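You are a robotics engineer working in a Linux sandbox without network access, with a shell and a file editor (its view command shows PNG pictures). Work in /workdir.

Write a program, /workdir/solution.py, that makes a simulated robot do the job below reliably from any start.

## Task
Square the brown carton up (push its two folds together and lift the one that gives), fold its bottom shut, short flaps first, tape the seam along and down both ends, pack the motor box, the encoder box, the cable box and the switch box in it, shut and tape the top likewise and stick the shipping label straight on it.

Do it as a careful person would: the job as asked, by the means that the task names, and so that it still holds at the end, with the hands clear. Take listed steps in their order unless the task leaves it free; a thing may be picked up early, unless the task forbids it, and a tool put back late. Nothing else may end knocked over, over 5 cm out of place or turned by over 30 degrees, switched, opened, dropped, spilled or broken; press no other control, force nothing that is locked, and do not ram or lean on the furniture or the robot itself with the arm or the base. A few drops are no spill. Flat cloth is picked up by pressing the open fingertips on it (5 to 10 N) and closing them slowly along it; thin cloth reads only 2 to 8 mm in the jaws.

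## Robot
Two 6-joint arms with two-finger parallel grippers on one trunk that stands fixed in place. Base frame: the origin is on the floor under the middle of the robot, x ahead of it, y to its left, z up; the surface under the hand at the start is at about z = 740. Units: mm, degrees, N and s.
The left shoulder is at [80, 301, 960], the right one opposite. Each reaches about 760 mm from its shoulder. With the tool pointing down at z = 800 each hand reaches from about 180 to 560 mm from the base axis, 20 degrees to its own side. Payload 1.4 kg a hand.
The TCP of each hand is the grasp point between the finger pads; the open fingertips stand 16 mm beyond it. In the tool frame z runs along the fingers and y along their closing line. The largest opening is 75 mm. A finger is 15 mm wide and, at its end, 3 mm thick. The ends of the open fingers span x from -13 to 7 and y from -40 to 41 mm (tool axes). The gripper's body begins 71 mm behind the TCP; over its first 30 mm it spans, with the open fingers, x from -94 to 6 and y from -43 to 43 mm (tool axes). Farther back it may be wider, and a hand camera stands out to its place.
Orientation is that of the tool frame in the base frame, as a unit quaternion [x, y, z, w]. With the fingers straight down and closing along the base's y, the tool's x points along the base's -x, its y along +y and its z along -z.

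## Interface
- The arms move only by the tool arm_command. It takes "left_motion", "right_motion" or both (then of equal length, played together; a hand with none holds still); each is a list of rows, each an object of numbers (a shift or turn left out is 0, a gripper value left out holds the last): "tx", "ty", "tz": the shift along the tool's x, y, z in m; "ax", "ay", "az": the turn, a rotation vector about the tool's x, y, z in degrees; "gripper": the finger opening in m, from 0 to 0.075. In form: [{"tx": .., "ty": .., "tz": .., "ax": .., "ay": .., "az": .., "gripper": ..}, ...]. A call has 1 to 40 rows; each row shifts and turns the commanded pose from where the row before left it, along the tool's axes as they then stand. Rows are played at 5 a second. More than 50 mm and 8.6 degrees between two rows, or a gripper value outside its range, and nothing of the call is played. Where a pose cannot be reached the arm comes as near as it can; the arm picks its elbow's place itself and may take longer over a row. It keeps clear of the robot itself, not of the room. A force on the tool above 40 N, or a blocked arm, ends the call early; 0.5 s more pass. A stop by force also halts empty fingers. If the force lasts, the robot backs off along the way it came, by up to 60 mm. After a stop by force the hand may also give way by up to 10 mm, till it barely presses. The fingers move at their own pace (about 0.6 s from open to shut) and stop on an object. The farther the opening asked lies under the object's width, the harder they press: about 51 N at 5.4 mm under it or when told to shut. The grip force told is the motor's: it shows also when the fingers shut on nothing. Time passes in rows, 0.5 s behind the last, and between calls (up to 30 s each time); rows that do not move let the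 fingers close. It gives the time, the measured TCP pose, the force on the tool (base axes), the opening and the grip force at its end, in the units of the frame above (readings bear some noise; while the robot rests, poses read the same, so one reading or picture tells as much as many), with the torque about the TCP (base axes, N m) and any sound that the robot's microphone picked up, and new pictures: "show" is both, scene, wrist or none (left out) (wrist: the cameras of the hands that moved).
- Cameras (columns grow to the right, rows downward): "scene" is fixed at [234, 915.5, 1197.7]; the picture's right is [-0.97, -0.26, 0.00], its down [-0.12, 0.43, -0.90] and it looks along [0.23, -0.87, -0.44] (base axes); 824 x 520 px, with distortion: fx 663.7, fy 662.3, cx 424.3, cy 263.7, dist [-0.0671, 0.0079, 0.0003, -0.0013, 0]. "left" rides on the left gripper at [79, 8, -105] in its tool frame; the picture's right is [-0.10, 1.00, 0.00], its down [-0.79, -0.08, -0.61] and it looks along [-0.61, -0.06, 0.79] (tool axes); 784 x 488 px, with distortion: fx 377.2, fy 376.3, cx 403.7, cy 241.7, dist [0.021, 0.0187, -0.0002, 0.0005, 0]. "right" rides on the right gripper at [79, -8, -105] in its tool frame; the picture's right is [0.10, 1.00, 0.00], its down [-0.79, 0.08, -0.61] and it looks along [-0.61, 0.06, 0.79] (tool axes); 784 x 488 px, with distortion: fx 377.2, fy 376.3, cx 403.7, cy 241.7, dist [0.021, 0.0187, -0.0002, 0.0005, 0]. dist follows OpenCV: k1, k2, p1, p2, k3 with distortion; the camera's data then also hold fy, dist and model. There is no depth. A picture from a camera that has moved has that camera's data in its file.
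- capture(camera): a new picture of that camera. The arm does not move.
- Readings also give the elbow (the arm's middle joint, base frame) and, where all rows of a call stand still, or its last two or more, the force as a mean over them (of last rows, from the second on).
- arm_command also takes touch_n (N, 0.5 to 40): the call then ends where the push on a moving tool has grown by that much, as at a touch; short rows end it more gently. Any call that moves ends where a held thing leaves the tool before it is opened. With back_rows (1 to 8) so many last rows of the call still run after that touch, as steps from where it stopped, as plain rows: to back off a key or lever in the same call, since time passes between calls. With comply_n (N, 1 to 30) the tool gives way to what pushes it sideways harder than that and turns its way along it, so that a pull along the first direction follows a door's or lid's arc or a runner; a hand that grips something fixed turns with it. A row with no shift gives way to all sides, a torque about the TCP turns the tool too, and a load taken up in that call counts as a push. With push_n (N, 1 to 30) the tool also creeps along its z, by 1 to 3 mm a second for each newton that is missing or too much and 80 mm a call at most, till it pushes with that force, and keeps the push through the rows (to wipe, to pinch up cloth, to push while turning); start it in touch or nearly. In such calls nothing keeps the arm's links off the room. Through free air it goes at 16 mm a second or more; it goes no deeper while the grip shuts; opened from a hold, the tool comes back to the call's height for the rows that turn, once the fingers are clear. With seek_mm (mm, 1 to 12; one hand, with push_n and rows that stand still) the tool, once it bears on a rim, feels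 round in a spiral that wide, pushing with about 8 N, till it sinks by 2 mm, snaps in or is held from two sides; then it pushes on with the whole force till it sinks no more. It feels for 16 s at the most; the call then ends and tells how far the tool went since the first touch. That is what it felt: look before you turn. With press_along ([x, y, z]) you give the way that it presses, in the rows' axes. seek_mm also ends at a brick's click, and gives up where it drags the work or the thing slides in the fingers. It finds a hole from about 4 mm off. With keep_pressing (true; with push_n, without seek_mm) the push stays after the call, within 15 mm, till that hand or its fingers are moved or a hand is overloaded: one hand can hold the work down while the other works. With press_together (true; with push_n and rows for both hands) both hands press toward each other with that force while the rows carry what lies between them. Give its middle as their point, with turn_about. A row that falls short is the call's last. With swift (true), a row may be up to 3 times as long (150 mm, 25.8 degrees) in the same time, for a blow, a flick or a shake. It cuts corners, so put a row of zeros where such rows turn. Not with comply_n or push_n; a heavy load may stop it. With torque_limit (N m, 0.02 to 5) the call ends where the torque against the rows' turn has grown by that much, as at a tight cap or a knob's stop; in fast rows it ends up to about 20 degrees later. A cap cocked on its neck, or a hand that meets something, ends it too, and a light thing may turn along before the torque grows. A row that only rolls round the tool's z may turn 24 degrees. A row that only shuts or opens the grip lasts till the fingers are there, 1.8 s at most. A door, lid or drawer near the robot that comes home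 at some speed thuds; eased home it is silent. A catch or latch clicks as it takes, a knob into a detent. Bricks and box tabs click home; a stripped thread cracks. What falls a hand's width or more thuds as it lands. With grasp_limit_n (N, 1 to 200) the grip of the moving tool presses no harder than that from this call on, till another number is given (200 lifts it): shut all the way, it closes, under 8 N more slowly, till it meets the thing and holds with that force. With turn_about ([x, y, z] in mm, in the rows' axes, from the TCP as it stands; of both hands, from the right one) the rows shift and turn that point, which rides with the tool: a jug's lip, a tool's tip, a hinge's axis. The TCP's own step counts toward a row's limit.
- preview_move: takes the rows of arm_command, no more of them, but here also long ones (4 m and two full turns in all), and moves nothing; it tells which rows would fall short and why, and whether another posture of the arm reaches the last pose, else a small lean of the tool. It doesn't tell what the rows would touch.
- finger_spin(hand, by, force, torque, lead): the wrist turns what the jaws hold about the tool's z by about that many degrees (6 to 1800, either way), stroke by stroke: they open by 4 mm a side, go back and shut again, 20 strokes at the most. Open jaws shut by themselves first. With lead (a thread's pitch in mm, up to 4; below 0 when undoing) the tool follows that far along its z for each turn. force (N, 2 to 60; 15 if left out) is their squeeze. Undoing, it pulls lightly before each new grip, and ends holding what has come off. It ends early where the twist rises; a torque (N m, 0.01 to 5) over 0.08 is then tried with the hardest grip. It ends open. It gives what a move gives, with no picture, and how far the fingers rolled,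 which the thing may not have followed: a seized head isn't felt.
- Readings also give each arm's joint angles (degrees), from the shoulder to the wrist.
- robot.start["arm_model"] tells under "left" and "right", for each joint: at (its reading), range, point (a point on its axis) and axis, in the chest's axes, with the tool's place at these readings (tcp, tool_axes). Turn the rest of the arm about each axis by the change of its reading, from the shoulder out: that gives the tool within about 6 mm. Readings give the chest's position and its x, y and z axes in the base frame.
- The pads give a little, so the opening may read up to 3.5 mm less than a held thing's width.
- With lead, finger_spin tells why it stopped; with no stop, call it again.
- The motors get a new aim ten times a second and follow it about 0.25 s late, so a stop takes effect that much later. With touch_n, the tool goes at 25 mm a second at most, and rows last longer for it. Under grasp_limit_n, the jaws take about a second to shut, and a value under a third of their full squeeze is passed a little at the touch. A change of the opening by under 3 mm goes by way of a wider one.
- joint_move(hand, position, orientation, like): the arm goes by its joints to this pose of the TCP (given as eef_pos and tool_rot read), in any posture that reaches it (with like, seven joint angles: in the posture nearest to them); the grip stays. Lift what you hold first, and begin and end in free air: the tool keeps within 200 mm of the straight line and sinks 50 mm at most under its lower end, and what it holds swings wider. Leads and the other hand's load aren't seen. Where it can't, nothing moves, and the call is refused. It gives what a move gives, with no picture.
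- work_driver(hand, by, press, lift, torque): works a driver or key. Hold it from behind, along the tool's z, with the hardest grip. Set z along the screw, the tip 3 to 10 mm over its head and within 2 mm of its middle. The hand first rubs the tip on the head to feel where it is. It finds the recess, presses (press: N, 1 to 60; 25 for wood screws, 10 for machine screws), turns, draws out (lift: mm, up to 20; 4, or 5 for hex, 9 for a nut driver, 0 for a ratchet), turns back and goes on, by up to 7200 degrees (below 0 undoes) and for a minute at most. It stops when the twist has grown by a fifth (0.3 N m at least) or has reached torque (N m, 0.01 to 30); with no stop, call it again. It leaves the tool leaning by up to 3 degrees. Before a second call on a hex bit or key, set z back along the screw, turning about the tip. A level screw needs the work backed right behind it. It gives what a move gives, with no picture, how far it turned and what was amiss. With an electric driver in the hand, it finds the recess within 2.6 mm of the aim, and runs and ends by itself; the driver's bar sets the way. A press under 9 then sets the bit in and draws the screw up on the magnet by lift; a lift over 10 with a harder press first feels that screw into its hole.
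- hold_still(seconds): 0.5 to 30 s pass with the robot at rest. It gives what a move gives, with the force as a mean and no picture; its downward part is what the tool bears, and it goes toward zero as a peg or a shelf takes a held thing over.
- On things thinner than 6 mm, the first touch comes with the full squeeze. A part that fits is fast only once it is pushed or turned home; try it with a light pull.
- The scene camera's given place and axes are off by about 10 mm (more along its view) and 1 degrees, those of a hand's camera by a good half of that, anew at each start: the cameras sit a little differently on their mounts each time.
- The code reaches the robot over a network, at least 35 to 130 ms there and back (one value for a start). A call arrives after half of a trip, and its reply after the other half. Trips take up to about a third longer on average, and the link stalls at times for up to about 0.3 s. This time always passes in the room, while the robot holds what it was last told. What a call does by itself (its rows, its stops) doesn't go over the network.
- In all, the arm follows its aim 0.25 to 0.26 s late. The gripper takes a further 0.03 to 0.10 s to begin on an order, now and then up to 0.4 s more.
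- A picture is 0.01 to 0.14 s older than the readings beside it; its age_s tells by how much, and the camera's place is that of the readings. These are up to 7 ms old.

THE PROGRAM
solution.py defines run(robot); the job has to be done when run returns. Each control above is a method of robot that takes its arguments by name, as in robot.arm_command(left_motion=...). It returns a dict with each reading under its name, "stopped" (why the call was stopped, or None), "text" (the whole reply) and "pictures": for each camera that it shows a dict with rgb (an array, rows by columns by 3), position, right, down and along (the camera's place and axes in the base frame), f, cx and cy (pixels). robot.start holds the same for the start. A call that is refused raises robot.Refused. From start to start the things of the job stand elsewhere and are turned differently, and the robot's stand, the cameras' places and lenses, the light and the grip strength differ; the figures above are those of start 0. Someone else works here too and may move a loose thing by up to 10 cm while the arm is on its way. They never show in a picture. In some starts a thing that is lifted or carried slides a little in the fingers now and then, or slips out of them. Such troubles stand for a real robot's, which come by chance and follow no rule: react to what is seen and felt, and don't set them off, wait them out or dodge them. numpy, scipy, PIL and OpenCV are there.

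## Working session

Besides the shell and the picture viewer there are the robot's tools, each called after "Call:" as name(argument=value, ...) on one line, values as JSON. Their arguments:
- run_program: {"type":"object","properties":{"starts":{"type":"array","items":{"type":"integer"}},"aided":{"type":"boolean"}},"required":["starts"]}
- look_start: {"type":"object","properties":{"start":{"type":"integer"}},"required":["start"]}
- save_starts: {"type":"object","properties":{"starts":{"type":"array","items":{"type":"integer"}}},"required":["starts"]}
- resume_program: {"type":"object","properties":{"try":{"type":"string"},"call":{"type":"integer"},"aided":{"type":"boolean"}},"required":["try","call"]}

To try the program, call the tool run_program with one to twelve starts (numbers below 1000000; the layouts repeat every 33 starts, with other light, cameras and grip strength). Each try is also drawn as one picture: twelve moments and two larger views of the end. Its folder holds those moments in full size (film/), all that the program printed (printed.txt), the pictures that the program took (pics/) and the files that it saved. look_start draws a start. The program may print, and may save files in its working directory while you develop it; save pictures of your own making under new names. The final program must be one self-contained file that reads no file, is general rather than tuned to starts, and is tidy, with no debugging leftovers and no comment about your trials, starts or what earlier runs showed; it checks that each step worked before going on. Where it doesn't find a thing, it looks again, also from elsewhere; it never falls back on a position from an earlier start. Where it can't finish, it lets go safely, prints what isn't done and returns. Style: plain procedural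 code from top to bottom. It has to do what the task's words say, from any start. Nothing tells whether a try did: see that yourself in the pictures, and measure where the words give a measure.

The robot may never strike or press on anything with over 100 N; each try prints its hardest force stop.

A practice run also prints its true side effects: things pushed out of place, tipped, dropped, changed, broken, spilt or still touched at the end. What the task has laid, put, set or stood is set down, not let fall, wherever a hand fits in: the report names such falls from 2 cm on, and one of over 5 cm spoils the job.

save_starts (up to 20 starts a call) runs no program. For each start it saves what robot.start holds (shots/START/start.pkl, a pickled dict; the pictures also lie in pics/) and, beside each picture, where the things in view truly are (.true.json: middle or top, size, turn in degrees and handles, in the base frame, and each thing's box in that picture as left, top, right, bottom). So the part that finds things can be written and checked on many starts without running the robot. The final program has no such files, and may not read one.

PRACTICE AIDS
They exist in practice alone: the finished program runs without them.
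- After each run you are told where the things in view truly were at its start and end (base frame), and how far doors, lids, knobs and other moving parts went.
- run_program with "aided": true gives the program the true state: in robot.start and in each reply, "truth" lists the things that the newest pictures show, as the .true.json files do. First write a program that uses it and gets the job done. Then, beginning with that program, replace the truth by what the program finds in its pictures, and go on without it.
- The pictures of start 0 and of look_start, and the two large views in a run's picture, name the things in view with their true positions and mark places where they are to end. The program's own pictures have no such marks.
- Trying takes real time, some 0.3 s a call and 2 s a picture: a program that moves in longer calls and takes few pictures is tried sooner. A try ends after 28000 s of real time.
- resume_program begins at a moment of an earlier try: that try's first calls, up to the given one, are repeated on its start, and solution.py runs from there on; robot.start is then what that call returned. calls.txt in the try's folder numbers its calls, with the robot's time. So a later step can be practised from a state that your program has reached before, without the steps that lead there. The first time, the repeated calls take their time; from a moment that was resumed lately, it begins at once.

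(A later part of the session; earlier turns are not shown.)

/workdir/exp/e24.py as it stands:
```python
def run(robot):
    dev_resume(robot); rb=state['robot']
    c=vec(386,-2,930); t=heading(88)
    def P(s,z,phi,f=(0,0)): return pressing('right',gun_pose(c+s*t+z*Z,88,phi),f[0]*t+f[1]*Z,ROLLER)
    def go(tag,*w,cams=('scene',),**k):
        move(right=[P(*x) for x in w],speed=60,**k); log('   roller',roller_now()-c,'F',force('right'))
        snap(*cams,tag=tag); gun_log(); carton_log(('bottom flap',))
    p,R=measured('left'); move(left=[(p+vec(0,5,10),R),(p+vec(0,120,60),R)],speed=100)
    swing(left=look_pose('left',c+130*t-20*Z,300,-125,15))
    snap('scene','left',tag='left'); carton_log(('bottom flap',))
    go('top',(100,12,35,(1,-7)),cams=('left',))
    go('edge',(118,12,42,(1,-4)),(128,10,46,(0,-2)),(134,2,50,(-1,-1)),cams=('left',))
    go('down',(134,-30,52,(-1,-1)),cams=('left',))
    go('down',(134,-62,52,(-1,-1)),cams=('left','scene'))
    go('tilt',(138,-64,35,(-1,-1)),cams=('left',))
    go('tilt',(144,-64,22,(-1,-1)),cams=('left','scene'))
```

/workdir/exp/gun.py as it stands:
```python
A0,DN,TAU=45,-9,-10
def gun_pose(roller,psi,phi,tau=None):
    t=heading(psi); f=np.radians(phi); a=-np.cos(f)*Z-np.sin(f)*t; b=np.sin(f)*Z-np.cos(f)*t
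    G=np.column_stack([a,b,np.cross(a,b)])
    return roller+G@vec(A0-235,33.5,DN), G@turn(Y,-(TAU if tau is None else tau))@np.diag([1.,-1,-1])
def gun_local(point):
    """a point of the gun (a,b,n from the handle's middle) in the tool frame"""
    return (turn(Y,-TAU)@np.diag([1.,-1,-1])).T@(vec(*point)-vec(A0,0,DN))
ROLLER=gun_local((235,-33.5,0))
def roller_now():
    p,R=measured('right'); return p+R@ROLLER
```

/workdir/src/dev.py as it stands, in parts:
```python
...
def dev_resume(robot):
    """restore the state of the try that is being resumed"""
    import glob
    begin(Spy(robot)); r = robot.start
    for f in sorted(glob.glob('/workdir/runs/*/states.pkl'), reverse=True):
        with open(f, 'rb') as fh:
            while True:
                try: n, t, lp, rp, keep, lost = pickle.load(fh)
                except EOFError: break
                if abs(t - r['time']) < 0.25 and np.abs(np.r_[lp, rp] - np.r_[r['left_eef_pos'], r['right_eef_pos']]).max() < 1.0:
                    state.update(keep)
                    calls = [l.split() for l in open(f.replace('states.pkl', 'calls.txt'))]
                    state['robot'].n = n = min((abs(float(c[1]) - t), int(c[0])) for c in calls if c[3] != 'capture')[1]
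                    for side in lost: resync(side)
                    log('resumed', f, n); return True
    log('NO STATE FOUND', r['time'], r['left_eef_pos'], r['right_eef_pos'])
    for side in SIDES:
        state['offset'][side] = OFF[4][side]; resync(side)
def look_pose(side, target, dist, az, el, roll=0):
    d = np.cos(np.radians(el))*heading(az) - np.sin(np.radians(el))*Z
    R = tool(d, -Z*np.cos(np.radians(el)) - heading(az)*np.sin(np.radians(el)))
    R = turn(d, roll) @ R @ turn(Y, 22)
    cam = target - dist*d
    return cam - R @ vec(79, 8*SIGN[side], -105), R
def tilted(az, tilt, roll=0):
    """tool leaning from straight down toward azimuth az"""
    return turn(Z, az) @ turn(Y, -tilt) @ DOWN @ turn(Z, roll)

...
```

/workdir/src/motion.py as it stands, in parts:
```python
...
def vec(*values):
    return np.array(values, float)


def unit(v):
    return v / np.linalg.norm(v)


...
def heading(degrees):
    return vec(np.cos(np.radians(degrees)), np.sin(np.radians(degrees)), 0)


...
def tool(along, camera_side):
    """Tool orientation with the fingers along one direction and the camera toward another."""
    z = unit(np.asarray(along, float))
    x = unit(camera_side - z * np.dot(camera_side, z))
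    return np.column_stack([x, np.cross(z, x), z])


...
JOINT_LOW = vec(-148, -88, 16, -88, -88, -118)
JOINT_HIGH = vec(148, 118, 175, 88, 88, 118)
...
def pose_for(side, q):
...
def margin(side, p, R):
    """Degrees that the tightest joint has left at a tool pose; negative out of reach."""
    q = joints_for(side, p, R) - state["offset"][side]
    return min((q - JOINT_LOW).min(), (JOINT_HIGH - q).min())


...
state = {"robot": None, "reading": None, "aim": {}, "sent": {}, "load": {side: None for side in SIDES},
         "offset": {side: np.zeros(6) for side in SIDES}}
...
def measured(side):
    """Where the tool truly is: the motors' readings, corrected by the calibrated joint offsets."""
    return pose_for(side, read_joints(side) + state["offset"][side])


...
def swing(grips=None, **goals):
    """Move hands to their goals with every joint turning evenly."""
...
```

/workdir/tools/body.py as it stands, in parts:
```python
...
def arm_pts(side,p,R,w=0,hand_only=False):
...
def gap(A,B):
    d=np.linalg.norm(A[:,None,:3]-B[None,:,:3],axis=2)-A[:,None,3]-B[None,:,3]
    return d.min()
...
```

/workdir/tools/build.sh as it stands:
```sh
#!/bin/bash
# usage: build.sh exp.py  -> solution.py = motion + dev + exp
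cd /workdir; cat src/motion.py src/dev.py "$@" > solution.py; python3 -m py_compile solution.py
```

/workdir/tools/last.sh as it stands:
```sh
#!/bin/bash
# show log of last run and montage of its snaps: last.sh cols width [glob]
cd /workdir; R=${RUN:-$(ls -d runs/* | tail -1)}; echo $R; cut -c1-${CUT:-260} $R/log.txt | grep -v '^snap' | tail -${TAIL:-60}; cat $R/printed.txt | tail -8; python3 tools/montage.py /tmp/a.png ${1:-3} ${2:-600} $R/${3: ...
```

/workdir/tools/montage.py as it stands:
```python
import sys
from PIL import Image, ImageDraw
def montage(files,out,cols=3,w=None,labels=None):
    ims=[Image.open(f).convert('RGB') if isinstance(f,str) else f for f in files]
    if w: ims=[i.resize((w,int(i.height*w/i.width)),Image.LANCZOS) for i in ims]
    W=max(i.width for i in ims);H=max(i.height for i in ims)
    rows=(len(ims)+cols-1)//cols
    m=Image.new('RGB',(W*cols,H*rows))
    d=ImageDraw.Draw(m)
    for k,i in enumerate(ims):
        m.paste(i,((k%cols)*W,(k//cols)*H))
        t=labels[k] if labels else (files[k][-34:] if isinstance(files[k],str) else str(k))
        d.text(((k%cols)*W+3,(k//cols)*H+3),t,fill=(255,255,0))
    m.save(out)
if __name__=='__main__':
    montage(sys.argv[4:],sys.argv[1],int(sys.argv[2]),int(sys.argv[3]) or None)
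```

```bash
cd /workdir; python3 - <<'E'
exec(open('/workdir/tools/body.py').read()); exec(open('/workdir/exp/gun.py').read())
s=open('/workdir/src/dev.py').read(); exec(s[s.index('def look_pose'):s.index('def tilted')])
c=vec(386,-2,930); t=heading(88)
RR=[arm_pts('right',*gun_pose(c+s*t+z*Z,88,f),22) for s,z,f in ((100,12,35),(134,2,50),(134,-62,52))]
for d in (300,400,480):
 for az in (-80,-65,-50,-35):
  for el in (-10,0,10):
    L=look_pose('left',c+130*t-20*Z,d,az,el); A=arm_pts('left',*L,44); m=margin('left',*L); g=min(gap(A,B) for B in RR)
    if m>5 and g>20: print(d,az,el,L[0],round(m),round(g),A[:,2].min())
E
```

```text
(no output)
```

```bash
cd /workdir; python3 - <<'E'
s=open('exp/e24.py').read()
s=s.replace("swing(left=look_pose('left',c+130*t-20*Z,300,-125,15))","swing(left=(vec(400,520,960),tool(unit(vec(0.5,-0.3,-0.6)),vec(0,1,0.6))))")
open('exp/e24.py','w').write(s)
exec(open('/workdir/tools/body.py').read()); exec(open('/workdir/exp/gun.py').read())
c=vec(386,-2,930); t=heading(88)
RR=[arm_pts('right',*gun_pose(c+s*t+z*Z,88,f),22) for s,z,f in ((100,12,35),(134,2,50),(134,-62,52))]
rng=np.random.default_rng(0); best=[]
tg=c+130*t-20*Z
for i in range(40000):
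    q=rng.uniform(JOINT_LOW+10,JOINT_HIGH-10); q[0]=rng.uniform(-10,70); p,R=pose_for('left',q)
    cam=p+R@vec(79,8,-105); ax=R@vec(-.61,-.06,.79); d=tg-cam
    if not(860<cam[2]<1050) or p[2]<860 or p[0]>600 or cam[0]>620: continue
    ang=np.degrees(np.arccos(unit(d)@ax)); loc=R.T@unit(d)
    if ang>32 or loc[0]<-0.45: continue
    A=arm_pts('left',p,R,44); g=min(gap(A,B) for B in RR)
    if g>25: best.append((np.linalg.norm(d),q,p,cam,g))
best.sort(key=lambda x:x[0])
for b in best[:10]: print(b)
E
```

```text
(np.float64(278.25360827170744), array([ 31. ,  34.7, 120. ,  58.9, -70. ,  17. ]), array([322.5, 280.4, 885.5]), array([217.3, 344.6, 931.9]), np.float64(40.48064535067944))
(np.float64(295.70930037571407), array([ 38.8,   1.6, 155.2,  17.3, -71.6,  -2.9]), array([274.8, 269.4, 894.2]), array([147.8, 296.7, 915.2]), np.float64(28.61786679430766))
(np.float64(298.3992690005254), array([ 32. ,  14.8, 137.5,  45.1, -69.1,  28.1]), array([283.8, 265.3, 892. ]), array([169.2, 328. , 908. ]), np.float64(28.876233701232106))
(np.float64(304.2910702759528), array([ 40.9,  49.2, 137.3,  77.1, -77.5,  12.1]), array([262.3, 263.1, 911.8]), array([184.5, 338.3, 986.8]), np.float64(27.42756237885611))
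(np.float64(314.36644037205303), array([ 43. ,  41.4, 127.9,  76.7, -75.2,  34.1]), array([279.4, 293.4, 904.7]), array([168.2, 346.3, 951.3]), np.float64(38.93183802063445))
(np.float64(316.9022985319736), array([ 44.4,  18.6, 156.7,  44.1, -66.4,  -4.5]), array([212.3, 233.9, 892.6]), array([119.1, 278.3, 974.3]), np.float64(37.22165647846255))
(np.float64(318.54886456563344), array([ 64.2, 100.6, 151. ,  67.2, -61.9, -30. ]), array([204.5, 238. , 902.2]), array([181. , 367.1, 891.2]), np.float64(34.328550357004744))
(np.float64(328.26941024268064), array([ 53.1,  53.8, 138.9,  72. , -76.9, -25.7]), array([277.8, 313.1, 894.6]), array([226.8, 405.3, 973.6]), np.float64(66.54969731939738))
(np.float64(332.3214723704058), array([ 60.4,   9.4, 163.8,  42.9, -73.7, -92.3]), array([262.4, 308.1, 920. ]), array([ 222.8,  397.5, 1008.2]), np.float64(30.588065394156246))
(np.float64(340.44050420740416), array([ 67.1,  61.1, 154.7,  50.3, -75.9, -46.4]), array([243.4, 299.6, 878.5]), array([188.9, 400.2, 943.7]), np.float64(74.69489080161759))
```

```bash
cd /workdir; sed -i "s/swing(left=(vec(400,520,960).*/swing(left=pose_for('left',vec(45,45,128,65,-73,5)))/" exp/e24.py; tools/build.sh exp/gun.py exp/e24.py
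```

```text
(no output)
```

Call:
resume_program(try="037_start4", call=116, aided=true)

```text
start 4: the program ran to its end; ended at 161 s after 18 calls; force stops 0; side effects: tape gun is still touched; picture: runs/038_start4/film.png
truly, at the start (base frame, mm): brown carton middle [430.0, 105.0, 742.0], turned -90.0 degrees; motor box middle [492.0, 329.0, 760.0], turned -51.0 degrees; brown carton inside top [385.0, 105.0, 828.0], turned -90.0 degrees; encoder box middle [512.0, 459.0, 757.0], turned -89.0 degrees; cable box middle [634.0, 184.0, 754.0], turned -118.0 degrees; switch box middle [625.0, 440.0, 755.0], turned 146.0 degrees; shipping label middle [625.0, -335.0, 815.0], turned -90.0 degrees; tennis ball middle [360.0, 500.0, 777.0], turned -90.0 degrees; brown carton back bottom flap middle [336.0, -65.0, 752.0], turned to 0.0 degrees (shut 90.0, open 0.0); brown carton right bottom flap middle [340.0, -100.0, 745.0], turned to -0.0 degrees (shut 90.0, open 0.0); white dish middle [360.0, 500.0, 751.0], turned -90.0 degrees; brown carton back wall middle [430.0, -65.0, 752.0], turned to 178.0 degrees (shut 90.0, open 0.0); brown carton front bottom flap middle [336.0, 105.0, 742.0], turned to 0.0 degrees (shut 90.0, open 0.0); brown carton right wall middle [430.0, -100.0, 745.0], turned to 2.0 degrees (shut 90.0, open 0.0); blue shorts middle [26.0, 643.0, 766.0], its own corners (two of the hem, then the upper outer ends) [[76.0, 628.0, 741.0], [-6.0, 598.0, 741.0], [-17.0, 655.0, 761.0], [-9.0, 674.0, 741.0]], the middle of its top edge [-56.0, 623.0, 759.0], 28% lying open; brown carton left bottom flap middle [340.0, 140.0, 749.0], turned to 0.0 degrees (shut 90.0, open 0.0)
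truly, at the end (base frame, mm): brown carton middle [303.0, 33.0, 897.0], turned -92.0 degrees; motor box middle [492.0, 329.0, 760.0], turned -51.0 degrees; brown carton inside top [390.0, 39.0, 940.0], turned -92.0 degrees; cable box middle [634.0, 184.0, 754.0], turned -118.0 degrees; switch box middle [625.0, 440.0, 755.0], turned 146.0 degrees; shipping label middle [625.0, -335.0, 815.0], turned -90.0 degrees; red tape gun middle [383.0, 145.0, 1089.0], turned -65.0 degrees; brown carton left wall middle [393.0, 146.0, 873.0], turned to 87.8 degrees (shut 90.0, open 0.0); brown carton left bottom flap middle [391.0, 113.0, 926.0], turned to 91.5 degrees (shut 90.0, open 0.0); brown carton left top flap middle [392.0, 128.0, 784.0], turned to -0.0 degrees (shut 90.0, open 0.0); tennis ball middle [360.0, 500.0, 777.0], turned -90.0 degrees; brown carton front bottom flap middle [346.0, 41.0, 946.0], turned to 90.3 degrees (shut 90.0, open 0.0); brown carton back bottom flap middle [433.0, 32.0, 946.0], turned to 90.2 degrees (shut 90.0, open 0.0); white dish middle [360.0, 500.0, 751.0], turned -90.0 degrees; brown carton right bottom flap middle [389.0, -41.0, 958.0], turned to 90.5 degrees (shut 90.0, open 0.0); brown carton back wall middle [476.0, 21.0, 897.0], turned to 92.2 degrees (shut 90.0, open 0.0)
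truly, parts that move: brown carton back bottom flap turns from 90 (shut) to 0 (open) degrees: 0 at the start, 0 to 90.3 on the way, 90.2 at the end; brown carton right bottom flap turns from 90 (shut) to 0 (open) degrees: -0 at the start, -0 to 92.4 on the way, 90.5 at the end; brown carton back wall turns from 90 (shut) to 0 (open) degrees: 178 at the start, 92.2 to 178 on the way, 92.2 at the end; brown carton front bottom flap turns from 90 (shut) to 0 (open) degrees: 0 at the start, 0 to 90.3 on the way, 90.3 at the end; brown carton right wall turns from 90 (shut) to 0 (open) degrees: 2 at the start, 2 to 87.8 on the way, 87.8 at the end; brown carton left bottom flap turns from 90 (shut) to 0 (open) degrees: 0 at the start, 0 to 91.5 on the way, 91.5 at the end; brown carton left wall turns from 90 (shut) to 0 (open) degrees: 87.8 at the start, 87.8 to 87.8 on the way, 87.8 at the end; brown carton front top flap turns from 90 (shut) to 0 (open) degrees: -0.1 at the start, -1.5 to 0.4 on the way, -1.5 at the end
```

```bash
cd /workdir; CUT=200 tools/last.sh 4 480 | grep -v '^left\|^chest'
```

```text
runs/038_start4
resumed /workdir/runs/037_start4/states.pkl 116
#117 t=142.1 rt=5  L[382.6 181.6 996.1] e[ 0.9  1.3 -3.1] F[-0.3 -0.8 -1.1] w43.7 
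#118 t=148.7 rt=16  L[290.7 305.7 882.8] e[1.9 0.2 1.7] F[1.4 0.3 1. ] w43.7 
   TRUE c[298.0, 4.0, 876.0] yaw-92.0 tilt90 babo=90.2 frbo=90.3 lebo=91.5 ribo=90.5
#121 t=152.4 rt=26  R[ 398.   177.3 1119. ] e[-2.5 -6.  36.7] F[-1.2 -4.4  2. ] w21.8 heard: rip, rip, rip
   roller [  4.5 105.   10.9] F [-1.2 -4.4  2. ]
   TRUE {'name': 'red tape gun', 'centre': [382.0, 132.0, 1087.0], 'yaw': -86.0, 'tilt': 94, 'foot_top_z': [923.0, 1250.0], 'handles': [[379.0, 198.0, 1155.0]]}
   TRUE c[298.0, 4.0, 876.0] yaw-92.0 tilt90 babo=90.2 frbo=90.3 lebo=91.5
   LOW MARGIN right -0.8 [ 404.8  247.6 1083.3] [ 73.   76.7  15.4 -19.1 -67.8 -65.7]
#123 t=154.4 rt=31  R[ 403.9  242.9 1093.3] e[-0.8 -4.7 10. ] F[-0.4 -4.4 -4.2] w21.8 heard: rip
   roller [  4.8 125.5  12.2] F [-0.4 -4.4 -4.2]
   TRUE {'name': 'red tape gun', 'centre': [385.0, 191.0, 1072.0], 'yaw': -90.0, 'tilt': 93, 'foot_top_z': [923.0, 1220.0], 'handles': [[386.0, 273.0, 1120.0]]}
   TRUE c[298.0, 4.0, 876.0] yaw-92.0 tilt90 babo=90.2 frbo=90.3 lebo=91.5
   LOW MARGIN right -1.9 [ 405.7  255.2 1040.6] [ 73.1  81.8  14.3 -21.3 -67.8 -66.9]
#125 t=155.9 rt=35  R[ 403.6  249.9 1076.9] e[-2.1 -5.3 36.3] F[ 0.3 -4.7  1.8] w21.8 
   roller [  9.2 116.9   9. ] F [ 0.3 -4.7  1.8]
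   TRUE {'name': 'red tape gun', 'centre': [386.0, 196.0, 1063.0], 'yaw': -88.0, 'tilt': 94, 'foot_top_z': [923.0, 1203.0], 'handles': [[385.0, 283.0, 1101.0]]}
   TRUE c[298.0, 4.0, 876.0] yaw-92.0 tilt90 babo=90.2 frbo=90.3 lebo=91.5
#127 t=157.6 rt=40  R[ 403.8  256.2 1063.8] e[-2.3 -0.2 60.4] F[-0.3 -5.6  7.4] w21.8 
   roller [ 14.  113.6   5.8] F [-0.3 -5.6  7.4]
   TRUE {'name': 'red tape gun', 'centre': [387.0, 202.0, 1054.0], 'yaw': -87.0, 'tilt': 95, 'foot_top_z': [923.0, 1185.0], 'handles': [[384.0, 292.0, 1084.0]]}
   TRUE c[298.0, 4.0, 876.0] yaw-92.0 tilt90 babo=90.2 frbo=90.3 lebo=91.5
#130 t=159.4 rt=45  R[ 399.6  215.4 1094.6] e[-4.9  2.7 63. ] F[0.5 5.2 8.6] w22.0 heard: rip
   roller [ 16.1 107.8   5.6] F [0.5 5.2 8.6]
   TRUE {'name': 'red tape gun', 'centre': [383.0, 165.0, 1074.0], 'yaw': -83.0, 'tilt': 96, 'foot_top_z': [922.0, 1227.0], 'handles': [[377.0, 245.0, 1126.0]]}
   TRUE c[298.0, 4.0, 876.0] yaw-92.0 tilt90 babo=90.2 frbo=90.3 lebo=91.5
#132 t=160.8 rt=50  R[ 396.   179.5 1127. ] e[-7.1  2.4 82.3] F[-1.3  3.  10. ] w22.0 heard: rip
   roller [ 24.  143.2   8.2] F [-1.3  3.  10. ]
   TRUE {'name': 'red tape gun', 'centre': [383.0, 145.0, 1089.0], 'yaw': -66.0, 'tilt': 99, 'foot_top_z': [921.0, 1257.0], 'handles': [[369.0, 193.0, 1170.0]]}
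   TRUE c[303.0, 31.0, 896.0] yaw-92.0 tilt90 babo=90.2 frbo=90.3 lebo=91.5 ribo=90.5
```

View /tmp/a.png

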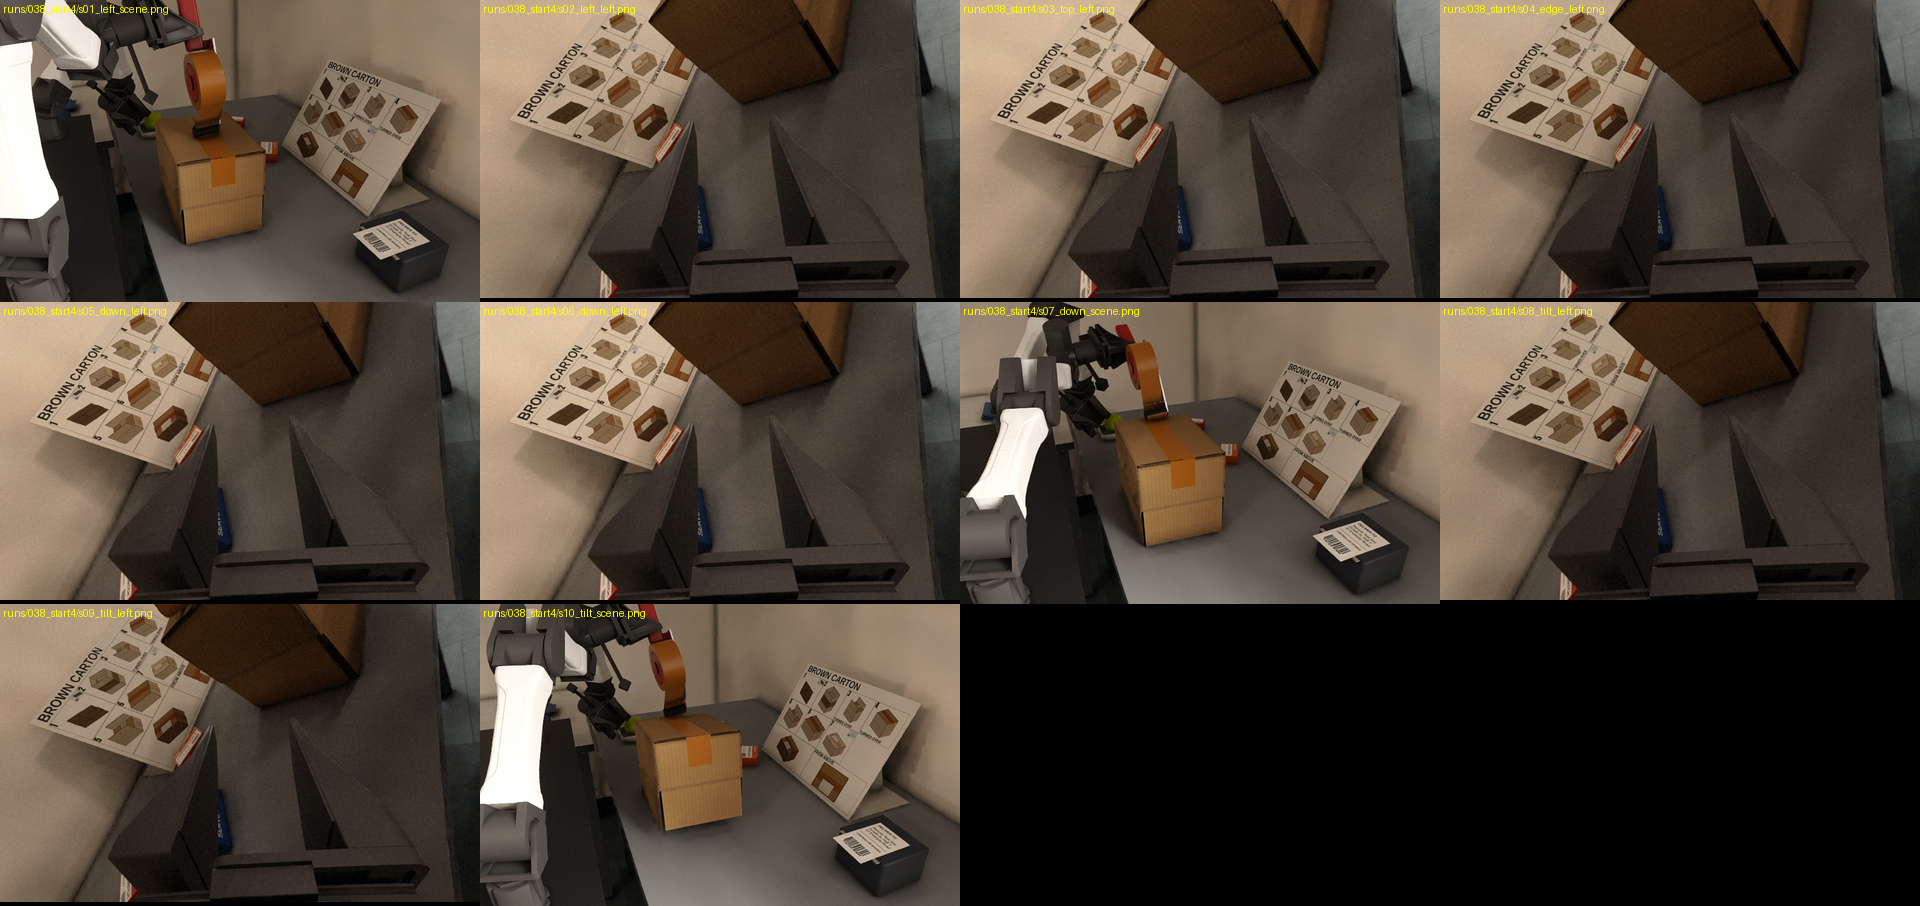

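```bash
cd /workdir; ls runs/038_start4/film; python3 -c "
import cv2
a=cv2.imread('runs/038_start4/film.png'); print(a.shape); h=a.shape[0]; cv2.imwrite('/tmp/a.png',cv2.resize(a,None,fx=0.7,fy=0.7))"
```

```text
00_126s.png
01_134s.png
02_134s.png
03_142s.png
04_149s.png
05_149s.png
06_158s.png
07_158s.png
08_158s.png
09_161s.png
10_161s.png
11_161s.png
(1000, 1280, 3)
```

View /tmp/a.png

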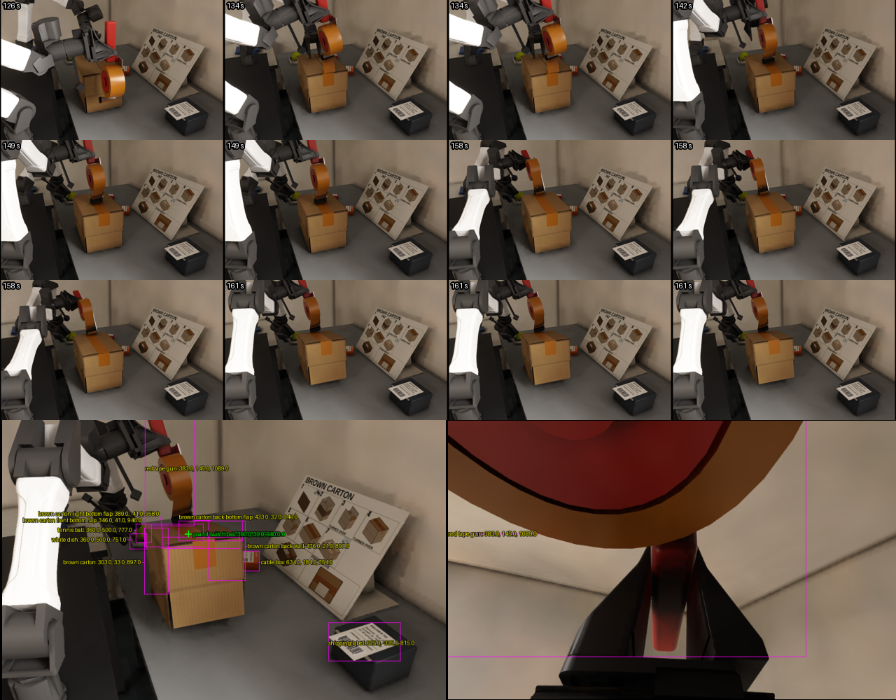

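```bash
cd /workdir; python3 - <<'E'
exec(open('/workdir/tools/body.py').read()); exec(open('/workdir/exp/gun.py').read())
from scipy.optimize import minimize
c=vec(386,-2,930); t=heading(88)
RR=[arm_pts('right',*gun_pose(c+s*t+z*Z,88,f),22) for s,z,f in ((100,12,35),(155,2,40),(150,-62,45))]
tg=c+130*t-20*Z
def cost(q):
    p,R=pose_for('left',q); cam=p+R@vec(79,8,-105); d=tg-cam; loc=R.T@unit(d)
    g=min(gap(arm_pts('left',p,R,44),B) for B in RR); m=min((q-JOINT_LOW).min(),(JOINT_HIGH-q).min())
    return 1e4*((loc[0]+0.33)**2+loc[1]**2)+max(0,35-g)**2+max(0,8-m)**2+max(0,860-p[2])**2+0.002*np.sum((cam-vec(200,330,900))**2)
r=minimize(cost,vec(45,45,128,65,-73,5),method='Nelder-Mead',options={'maxfev':1500}); q=r.x; p,R=pose_for('left',q); print(q,p,p+R@vec(79,8,-105),r.fun)
state['offset']['right']=vec(-1.0,0.6,0.2,-2.2,2.9,-2.1)
for s,z,f in ((135,12,35),(160,5,35),(160,-30,38),(160,-62,40),(135,-62,46)): print(round(margin('right',*gun_pose(c+s*t+z*Z,88,f))))
E
```

```text
[ 63.8 110.1 150.3  77.2 -80.1   1.8] [223.3 261.4 882.1] [162.3 375.8 905. ] 7.125584709454137
18
17
17
17
18
```

```bash
cd /workdir; python3 - <<'E'
exec(open('/workdir/tools/body.py').read()); exec(open('/workdir/exp/gun.py').read())
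from scipy.optimize import minimize
c=vec(386,-2,930); t=heading(88)
RR=[arm_pts('right',*gun_pose(c+s*t+z*Z,88,f),22) for s,z,f in ((100,12,35),(155,2,40),(150,-62,45))]
tg=c+130*t-20*Z
def cost(q):
    p,R=pose_for('left',q); cam=p+R@vec(79,8,-105); d=tg-cam; loc=R.T@unit(d)
    g=min(gap(arm_pts('left',p,R,44),B) for B in RR); m=min((q-JOINT_LOW).min(),(JOINT_HIGH-q).min())
    return 1e4*((loc[0]+0.33)**2+loc[1]**2)+max(0,35-g)**2+max(0,8-m)**2+max(0,860-p[2])**2+0.02*np.sum((cam-vec(230,380,930))**2)
r=minimize(cost,vec(45,45,128,65,-73,5),method='Nelder-Mead',options={'maxfev':1500}); q=r.x; p,R=pose_for('left',q); print(q,p,p+R@vec(79,8,-105),r.fun)
s=open('exp/e24.py').read()
a=s.index("    p,R=measured('left')")
s=s[:a]+f'''    swing(left=pose_for('left',vec({','.join('%.1f'%x for x in q)})))
    go('edge',(130,12,35,(1,-3)),(150,8,36,(1,0)),cams=('left',))
    go('down',(162,-10,38,(1,0)),cams=('left',))
    go('down',(162,-40,40,(1,-1)),cams=('left',))
    go('down',(158,-62,42,(1,-1)),cams=('left',))
    go('in',(135,-62,46,(0,-1)),cams=('left',))
    go('tilt',(140,-64,32,(0,-1)),cams=('left',))
    go('tilt',(146,-70,22,(0,-1)),cams=('left','scene'))
'''
open('exp/e25.py','w').write(s)
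E
tools/build.sh exp/gun.py exp/e25.py
```

```text
[ 55.   74.2 151.1  81.1 -81.1 -24.7] [254.3 286.2 897.6] [217.4 407.3 933.3] 21.153967972308774
```

Call:
resume_program(try="038_start4", call=121, aided=true)

```text
start 4: the program ran to its end; ended at 164 s after 16 calls; force stops 0; side effects: tape gun is still touched; picture: runs/039_start4/film.png
truly, at the start (base frame, mm): brown carton middle [430.0, 105.0, 742.0], turned -90.0 degrees; motor box middle [492.0, 329.0, 760.0], turned -51.0 degrees; brown carton inside top [385.0, 105.0, 828.0], turned -90.0 degrees; encoder box middle [512.0, 459.0, 757.0], turned -89.0 degrees; cable box middle [634.0, 184.0, 754.0], turned -118.0 degrees; switch box middle [625.0, 440.0, 755.0], turned 146.0 degrees; shipping label middle [625.0, -335.0, 815.0], turned -90.0 degrees; tennis ball middle [360.0, 500.0, 777.0], turned -90.0 degrees; brown carton back bottom flap middle [336.0, -65.0, 752.0], turned to 0.0 degrees (shut 90.0, open 0.0); brown carton right bottom flap middle [340.0, -100.0, 745.0], turned to -0.0 degrees (shut 90.0, open 0.0); white dish middle [360.0, 500.0, 751.0], turned -90.0 degrees; brown carton back wall middle [430.0, -65.0, 752.0], turned to 178.0 degrees (shut 90.0, open 0.0); brown carton front bottom flap middle [336.0, 105.0, 742.0], turned to 0.0 degrees (shut 90.0, open 0.0); brown carton right wall middle [430.0, -100.0, 745.0], turned to 2.0 degrees (shut 90.0, open 0.0); blue shorts middle [26.0, 643.0, 766.0], its own corners (two of the hem, then the upper outer ends) [[76.0, 628.0, 741.0], [-6.0, 598.0, 741.0], [-17.0, 655.0, 761.0], [-9.0, 674.0, 741.0]], the middle of its top edge [-56.0, 623.0, 759.0], 28% lying open; brown carton left bottom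 flap middle [340.0, 140.0, 749.0], turned to 0.0 degrees (shut 90.0, open 0.0)
truly, at the end (base frame, mm): brown carton middle [297.0, -28.0, 876.0], turned -89.0 degrees; motor box middle [492.0, 329.0, 760.0], turned -51.0 degrees; brown carton inside top [383.0, -28.0, 921.0], turned -89.0 degrees; encoder box middle [512.0, 459.0, 757.0], turned -89.0 degrees; cable box middle [634.0, 184.0, 754.0], turned -118.0 degrees; switch box middle [625.0, 440.0, 755.0], turned 146.0 degrees; shipping label middle [625.0, -335.0, 815.0], turned -90.0 degrees; red tape gun middle [381.0, 147.0, 1002.0], turned -85.0 degrees; brown carton left wall middle [383.0, 91.0, 876.0], turned to 87.8 degrees (shut 90.0, open 0.0); brown carton front bottom flap middle [340.0, -28.0, 927.0], turned to 90.3 degrees (shut 90.0, open 0.0); tennis ball middle [360.0, 500.0, 777.0], turned -90.0 degrees; brown carton back bottom flap middle [427.0, -34.0, 927.0], turned to 90.2 degrees (shut 90.0, open 0.0); brown carton left top flap middle [383.0, 91.0, 787.0], turned to -0.0 degrees (shut 90.0, open 0.0); white dish middle [360.0, 500.0, 751.0], turned -90.0 degrees; brown carton back wall middle [470.0, -33.0, 876.0], turned to 92.2 degrees (shut 90.0, open 0.0); brown carton right bottom flap middle [386.0, -109.0, 923.0], turned to 90.4 degrees (shut 90.0, open 0.0)
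truly, parts that move: brown carton back bottom flap turns from 90 (shut) to 0 (open) degrees: 0 at the start, 0 to 90.3 on the way, 90.2 at the end; brown carton right bottom flap turns from 90 (shut) to 0 (open) degrees: -0 at the start, -0 to 92.4 on the way, 90.4 at the end; brown carton back wall turns from 90 (shut) to 0 (open) degrees: 178 at the start, 92.2 to 178 on the way, 92.2 at the end; brown carton front bottom flap turns from 90 (shut) to 0 (open) degrees: 0 at the start, 0 to 90.3 on the way, 90.3 at the end; brown carton right wall turns from 90 (shut) to 0 (open) degrees: 2 at the start, 2 to 87.8 on the way, 87.8 at the end; brown carton left bottom flap turns from 90 (shut) to 0 (open) degrees: 0 at the start, 0 to 91.5 on the way, 91.5 at the end; brown carton left wall turns from 90 (shut) to 0 (open) degrees: 87.8 at the start, 87.8 to 87.8 on the way, 87.8 at the end; brown carton front top flap turns from 90 (shut) to 0 (open) degrees: -0.3 at the start, -0.3 to 0.2 on the way, 0.2 at the end
```

```bash
cd /workdir; CUT=200 tools/last.sh 4 480 | grep -v '^left\|^chest'
```

```text
runs/039_start4
resumed /workdir/runs/038_start4/states.pkl 121
#122 t=153.9 rt=3  L[274.5 293.7 885.7] e[ 20.2   7.5 -11.8] F[ 0.4 -0.4  0.4] w43.7 left hand out of reach, approached as far as the arm can: row 5 (row 5: the arm would meet the robot's body; short 
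#123 t=155.9 rt=6  R[ 398.8  229.2 1121.7] e[-2.4 -6.8  7.5] F[-1.8 -6.1 -4.3] w21.8 heard: rip
   roller [  5.9 158.7  12.8] F [-1.8 -6.1 -4.3]
   TRUE {'name': 'red tape gun', 'centre': [382.0, 185.0, 1086.0], 'yaw': -86.0, 'tilt': 93, 'foot_top_z': [922.0, 1250.0], 'handles': [[379.0, 250.0, 1155.0]]}
   TRUE c[298.0, 4.0, 876.0] yaw-92.0 tilt90 babo=90.2 frbo=90.3 lebo=91.5
#125 t=157.2 rt=9  R[ 399.6  248.6 1098.4] e[-2.1 -5.3  5.4] F[-1.2 -5.3 -4.3] w21.8 
   roller [  6.5 171.6  -7.7] F [-1.2 -5.3 -4.3]
   TRUE {'name': 'red tape gun', 'centre': [383.0, 203.0, 1064.0], 'yaw': -86.0, 'tilt': 93, 'foot_top_z': [901.0, 1227.0], 'handles': [[381.0, 271.0, 1131.0]]}
   TRUE c[298.0, 4.0, 876.0] yaw-92.0 tilt90 babo=90.2 frbo=90.3 lebo=91.5
#127 t=158.7 rt=14  R[ 400.5  254.8 1062.4] e[-1.6 -5.2  8.3] F[ 0.1 -1.4 -4.7] w21.8 
   roller [  6.3 172.8 -41.4] F [ 0.1 -1.4 -4.7]
   TRUE {'name': 'red tape gun', 'centre': [384.0, 208.0, 1029.0], 'yaw': -87.0, 'tilt': 93, 'foot_top_z': [867.0, 1191.0], 'handles': [[382.0, 278.0, 1093.0]]}
   TRUE c[298.0, 4.0, 876.0] yaw-92.0 tilt90 babo=90.2 frbo=90.3
#129 t=159.9 rt=17  R[ 401.   256.4 1037.2] e[-1.1 -5.2  8.3] F[-0.2 -1.3 -4.3] w21.8 
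   roller [  5.3 168.3 -63.4] F [-0.2 -1.3 -4.3]
   TRUE {'name': 'red tape gun', 'centre': [384.0, 209.0, 1006.0], 'yaw': -87.0, 'tilt': 93, 'foot_top_z': [846.0, 1166.0], 'handles': [[382.0, 281.0, 1068.0]]}
   TRUE c[298.0, 4.0, 876.0] yaw-92.0 tilt90 babo=90.2 frbo=90.3
#131 t=160.9 rt=19  R[ 400.7  245.4 1014. ] e[-2.9 -0.3 -4.7] F[ 2.3  8.4 -4.9] w21.8 
   roller [  1.7 138.  -74.6] F [ 2.3  8.4 -4.9]
   TRUE {'name': 'red tape gun', 'centre': [381.0, 195.0, 987.0], 'yaw': -89.0, 'tilt': 92, 'foot_top_z': [834.0, 1140.0], 'handles': [[381.0, 274.0, 1040.0]]}
   TRUE c[297.0, -2.0, 876.0] yaw-91.0 tilt90 babo=90.2 frbo=90.3
#133 t=162.4 rt=23  R[ 398.2  210.4 1039.1] e[-4.2  1.   0.1] F[-0.1  5.4 -4.2] w21.8 
   roller [  1.7 142.6 -70.6] F [-0.1  5.4 -4.2]
   TRUE {'name': 'red tape gun', 'centre': [379.0, 168.0, 1003.0], 'yaw': -87.0, 'tilt': 93, 'foot_top_z': [839.0, 1168.0], 'handles': [[378.0, 232.0, 1073.0]]}
   TRUE c[297.0, -12.0, 876.0] yaw-91.0 tilt90 babo=90.2 frbo=90.3 ribo=90.4
#135 t=163.7 rt=28  R[ 399.3  183.  1044.9] e[-2.2 -0.1  2.3] F[ 1.2  8.4 -4.4] w21.8 
   roller [  4.2 147.  -74.3] F [ 1.2  8.4 -4.4]
   TRUE {'name': 'red tape gun', 'centre': [381.0, 147.0, 1002.0], 'yaw': -85.0, 'tilt': 93, 'foot_top_z': [835.0, 1169.0], 'handles': [[378.0, 199.0, 1082.0]]}
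   TRUE c[297.0, -28.0, 876.0] yaw-89.0 tilt90 babo=90.2 frbo=90.3 ribo=90.4
```

View /tmp/a.png

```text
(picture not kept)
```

```bash
cd /workdir; python3 - <<'E'
import cv2,numpy as np,glob
fs=sorted(glob.glob('runs/039_start4/s0[1-7]*left.png'))
ims=[cv2.resize(cv2.imread(f)[0:160,280:560],None,fx=1.7,fy=1.7,interpolation=cv2.INTER_CUBIC) for f in fs]
ims.append(ims[-1]*0)
o=np.vstack([np.hstack(ims[:4]),np.hstack(ims[4:])])
o=np.clip(330*(o/255)**0.6,0,255).astype(np.uint8)
cv2.imwrite('/tmp/a.png',o)
E
cat runs/039_start4/log.txt | head -3 | cut -c1-600
```

```text
resumed /workdir/runs/038_start4/states.pkl 121
#122 t=153.9 rt=3  L[274.5 293.7 885.7] e[ 20.2   7.5 -11.8] F[ 0.4 -0.4  0.4] w43.7 left hand out of reach, approached as far as the arm can: row 5 (row 5: the arm would meet the robot's body; short by 3.0 mm and 7.0 degrees)
#123 t=155.9 rt=6  R[ 398.8  229.2 1121.7] e[-2.4 -6.8  7.5] F[-1.8 -6.1 -4.3] w21.8 heard: rip
```

View /tmp/a.png

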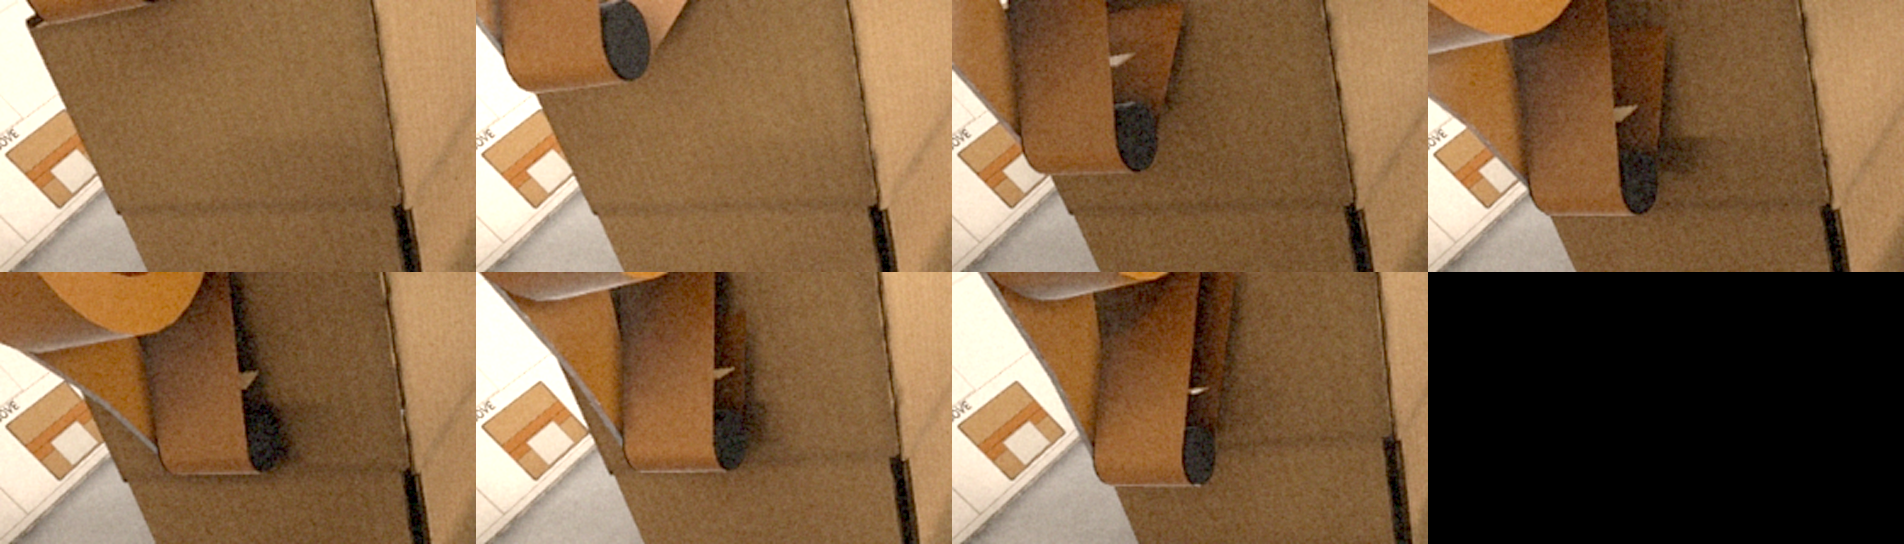

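```bash
cd /workdir; python3 - <<'E'
s=open('exp/e25.py').read()
a=s.index("    swing(left=")
s=s[:a]+'''    f=(0.3,-0.5)
    go('in',(148,-48,42,f),cams=('left',))
    go('t30',(150,-48,30,f),cams=('left',))
    go('t20',(153,-48,20,f),cams=('left',))
    go('t10',(156,-48,10,f),cams=('left',))
    go('pull',(156,-58,10,f),cams=('left',))
    go('t0',(162,-52,0,f),cams=('left',))
    go('away',(190,-50,10,f),cams=('left','scene'))
'''
open('exp/e26.py','w').write(s)
E
tools/build.sh exp/gun.py exp/e26.py
cat > tools/crop.py <<'E'
import cv2,numpy as np,glob,sys
# crop.py glob x0 y0 x1 y1 scale cols [gamma]
g,x0,y0,x1,y1,sc,cols=sys.argv[1],*map(int,sys.argv[2:6]),float(sys.argv[6]),int(sys.argv[7])
R=sorted(glob.glob('/workdir/runs/*'))[-1]
fs=sorted(glob.glob(g if '/' in g else R+'/'+g))
ims=[cv2.putText(cv2.resize(cv2.imread(f)[y0:y1,x0:x1],None,fx=sc,fy=sc,interpolation=cv2.INTER_CUBIC),f.split('/')[-1][:-4],(2,12),0,0.45,(0,255,255)) for f in fs]
while len(ims)%cols: ims.append(ims[-1]*0)
o=np.vstack([np.hstack(ims[i:i+cols]) for i in range(0,len(ims),cols)])
if len(sys.argv)>8: o=np.clip(300*(o/255)**float(sys.argv[8]),0,255).astype(np.uint8)
cv2.imwrite('/tmp/a.png',o)
E
```

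```text
(no output)
```

Call:
resume_program(try="039_start4", call=127, aided=true)

```text
start 4: the program ran to its end; ended at 168 s after 15 calls; force stops 0; side effects: tape gun is still touched; picture: runs/040_start4/film.png
truly, at the start (base frame, mm): brown carton middle [430.0, 105.0, 742.0], turned -90.0 degrees; motor box middle [492.0, 329.0, 760.0], turned -51.0 degrees; brown carton inside top [385.0, 105.0, 828.0], turned -90.0 degrees; encoder box middle [512.0, 459.0, 757.0], turned -89.0 degrees; cable box middle [634.0, 184.0, 754.0], turned -118.0 degrees; switch box middle [625.0, 440.0, 755.0], turned 146.0 degrees; shipping label middle [625.0, -335.0, 815.0], turned -90.0 degrees; tennis ball middle [360.0, 500.0, 777.0], turned -90.0 degrees; brown carton back bottom flap middle [336.0, -65.0, 752.0], turned to 0.0 degrees (shut 90.0, open 0.0); brown carton right bottom flap middle [340.0, -100.0, 745.0], turned to -0.0 degrees (shut 90.0, open 0.0); white dish middle [360.0, 500.0, 751.0], turned -90.0 degrees; brown carton back wall middle [430.0, -65.0, 752.0], turned to 178.0 degrees (shut 90.0, open 0.0); brown carton front bottom flap middle [336.0, 105.0, 742.0], turned to 0.0 degrees (shut 90.0, open 0.0); brown carton right wall middle [430.0, -100.0, 745.0], turned to 2.0 degrees (shut 90.0, open 0.0); blue shorts middle [26.0, 643.0, 766.0], its own corners (two of the hem, then the upper outer ends) [[76.0, 628.0, 741.0], [-6.0, 598.0, 741.0], [-17.0, 655.0, 761.0], [-9.0, 674.0, 741.0]], the middle of its top edge [-56.0, 623.0, 759.0], 28% lying open; brown carton left bottom flap middle [340.0, 140.0, 749.0], turned to 0.0 degrees (shut 90.0, open 0.0)
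truly, at the end (base frame, mm): brown carton middle [298.0, 2.0, 876.0], turned -92.0 degrees; motor box middle [492.0, 329.0, 760.0], turned -51.0 degrees; brown carton inside top [385.0, -1.0, 921.0], turned -92.0 degrees; encoder box middle [512.0, 459.0, 757.0], turned -89.0 degrees; cable box middle [634.0, 184.0, 754.0], turned -118.0 degrees; switch box middle [625.0, 440.0, 755.0], turned 146.0 degrees; shipping label middle [625.0, -335.0, 815.0], turned -90.0 degrees; red tape gun middle [384.0, 157.0, 1027.0], turned -74.0 degrees; brown carton left bottom flap middle [385.0, 75.0, 922.0], turned to 91.5 degrees (shut 90.0, open 0.0); brown carton left wall middle [389.0, 118.0, 876.0], turned to 87.8 degrees (shut 90.0, open 0.0); brown carton left top flap middle [389.0, 118.0, 787.0], turned to -0.0 degrees (shut 90.0, open 0.0); brown carton front bottom flap middle [341.0, 1.0, 927.0], turned to 90.3 degrees (shut 90.0, open 0.0); brown carton back bottom flap middle [428.0, -9.0, 927.0], turned to 90.1 degrees (shut 90.0, open 0.0); tennis ball middle [360.0, 500.0, 777.0], turned -90.0 degrees; white dish middle [360.0, 500.0, 751.0], turned -90.0 degrees; brown carton back wall middle [471.0, -10.0, 876.0], turned to 92.2 degrees (shut 90.0, open 0.0)
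truly, parts that move: brown carton back bottom flap turns from 90 (shut) to 0 (open) degrees: 0 at the start, 0 to 90.2 on the way, 90.1 at the end; brown carton right bottom flap turns from 90 (shut) to 0 (open) degrees: -0 at the start, -0 to 90.5 on the way, 90.4 at the end; brown carton back wall turns from 90 (shut) to 0 (open) degrees: 178 at the start, 92.2 to 178 on the way, 92.2 at the end; brown carton front bottom flap turns from 90 (shut) to 0 (open) degrees: 0 at the start, 0 to 90.3 on the way, 90.3 at the end; brown carton right wall turns from 90 (shut) to 0 (open) degrees: 2 at the start, 2 to 2 on the way, 2 at the end; brown carton left bottom flap turns from 90 (shut) to 0 (open) degrees: 0 at the start, 0 to 91.5 on the way, 91.5 at the end; brown carton left wall turns from 90 (shut) to 0 (open) degrees: 87.8 at the start, 87.8 to 87.8 on the way, 87.8 at the end; brown carton left top flap turns from 90 (shut) to 0 (open) degrees: -0 at the start, -0 to -0 on the way, -0 at the end
```

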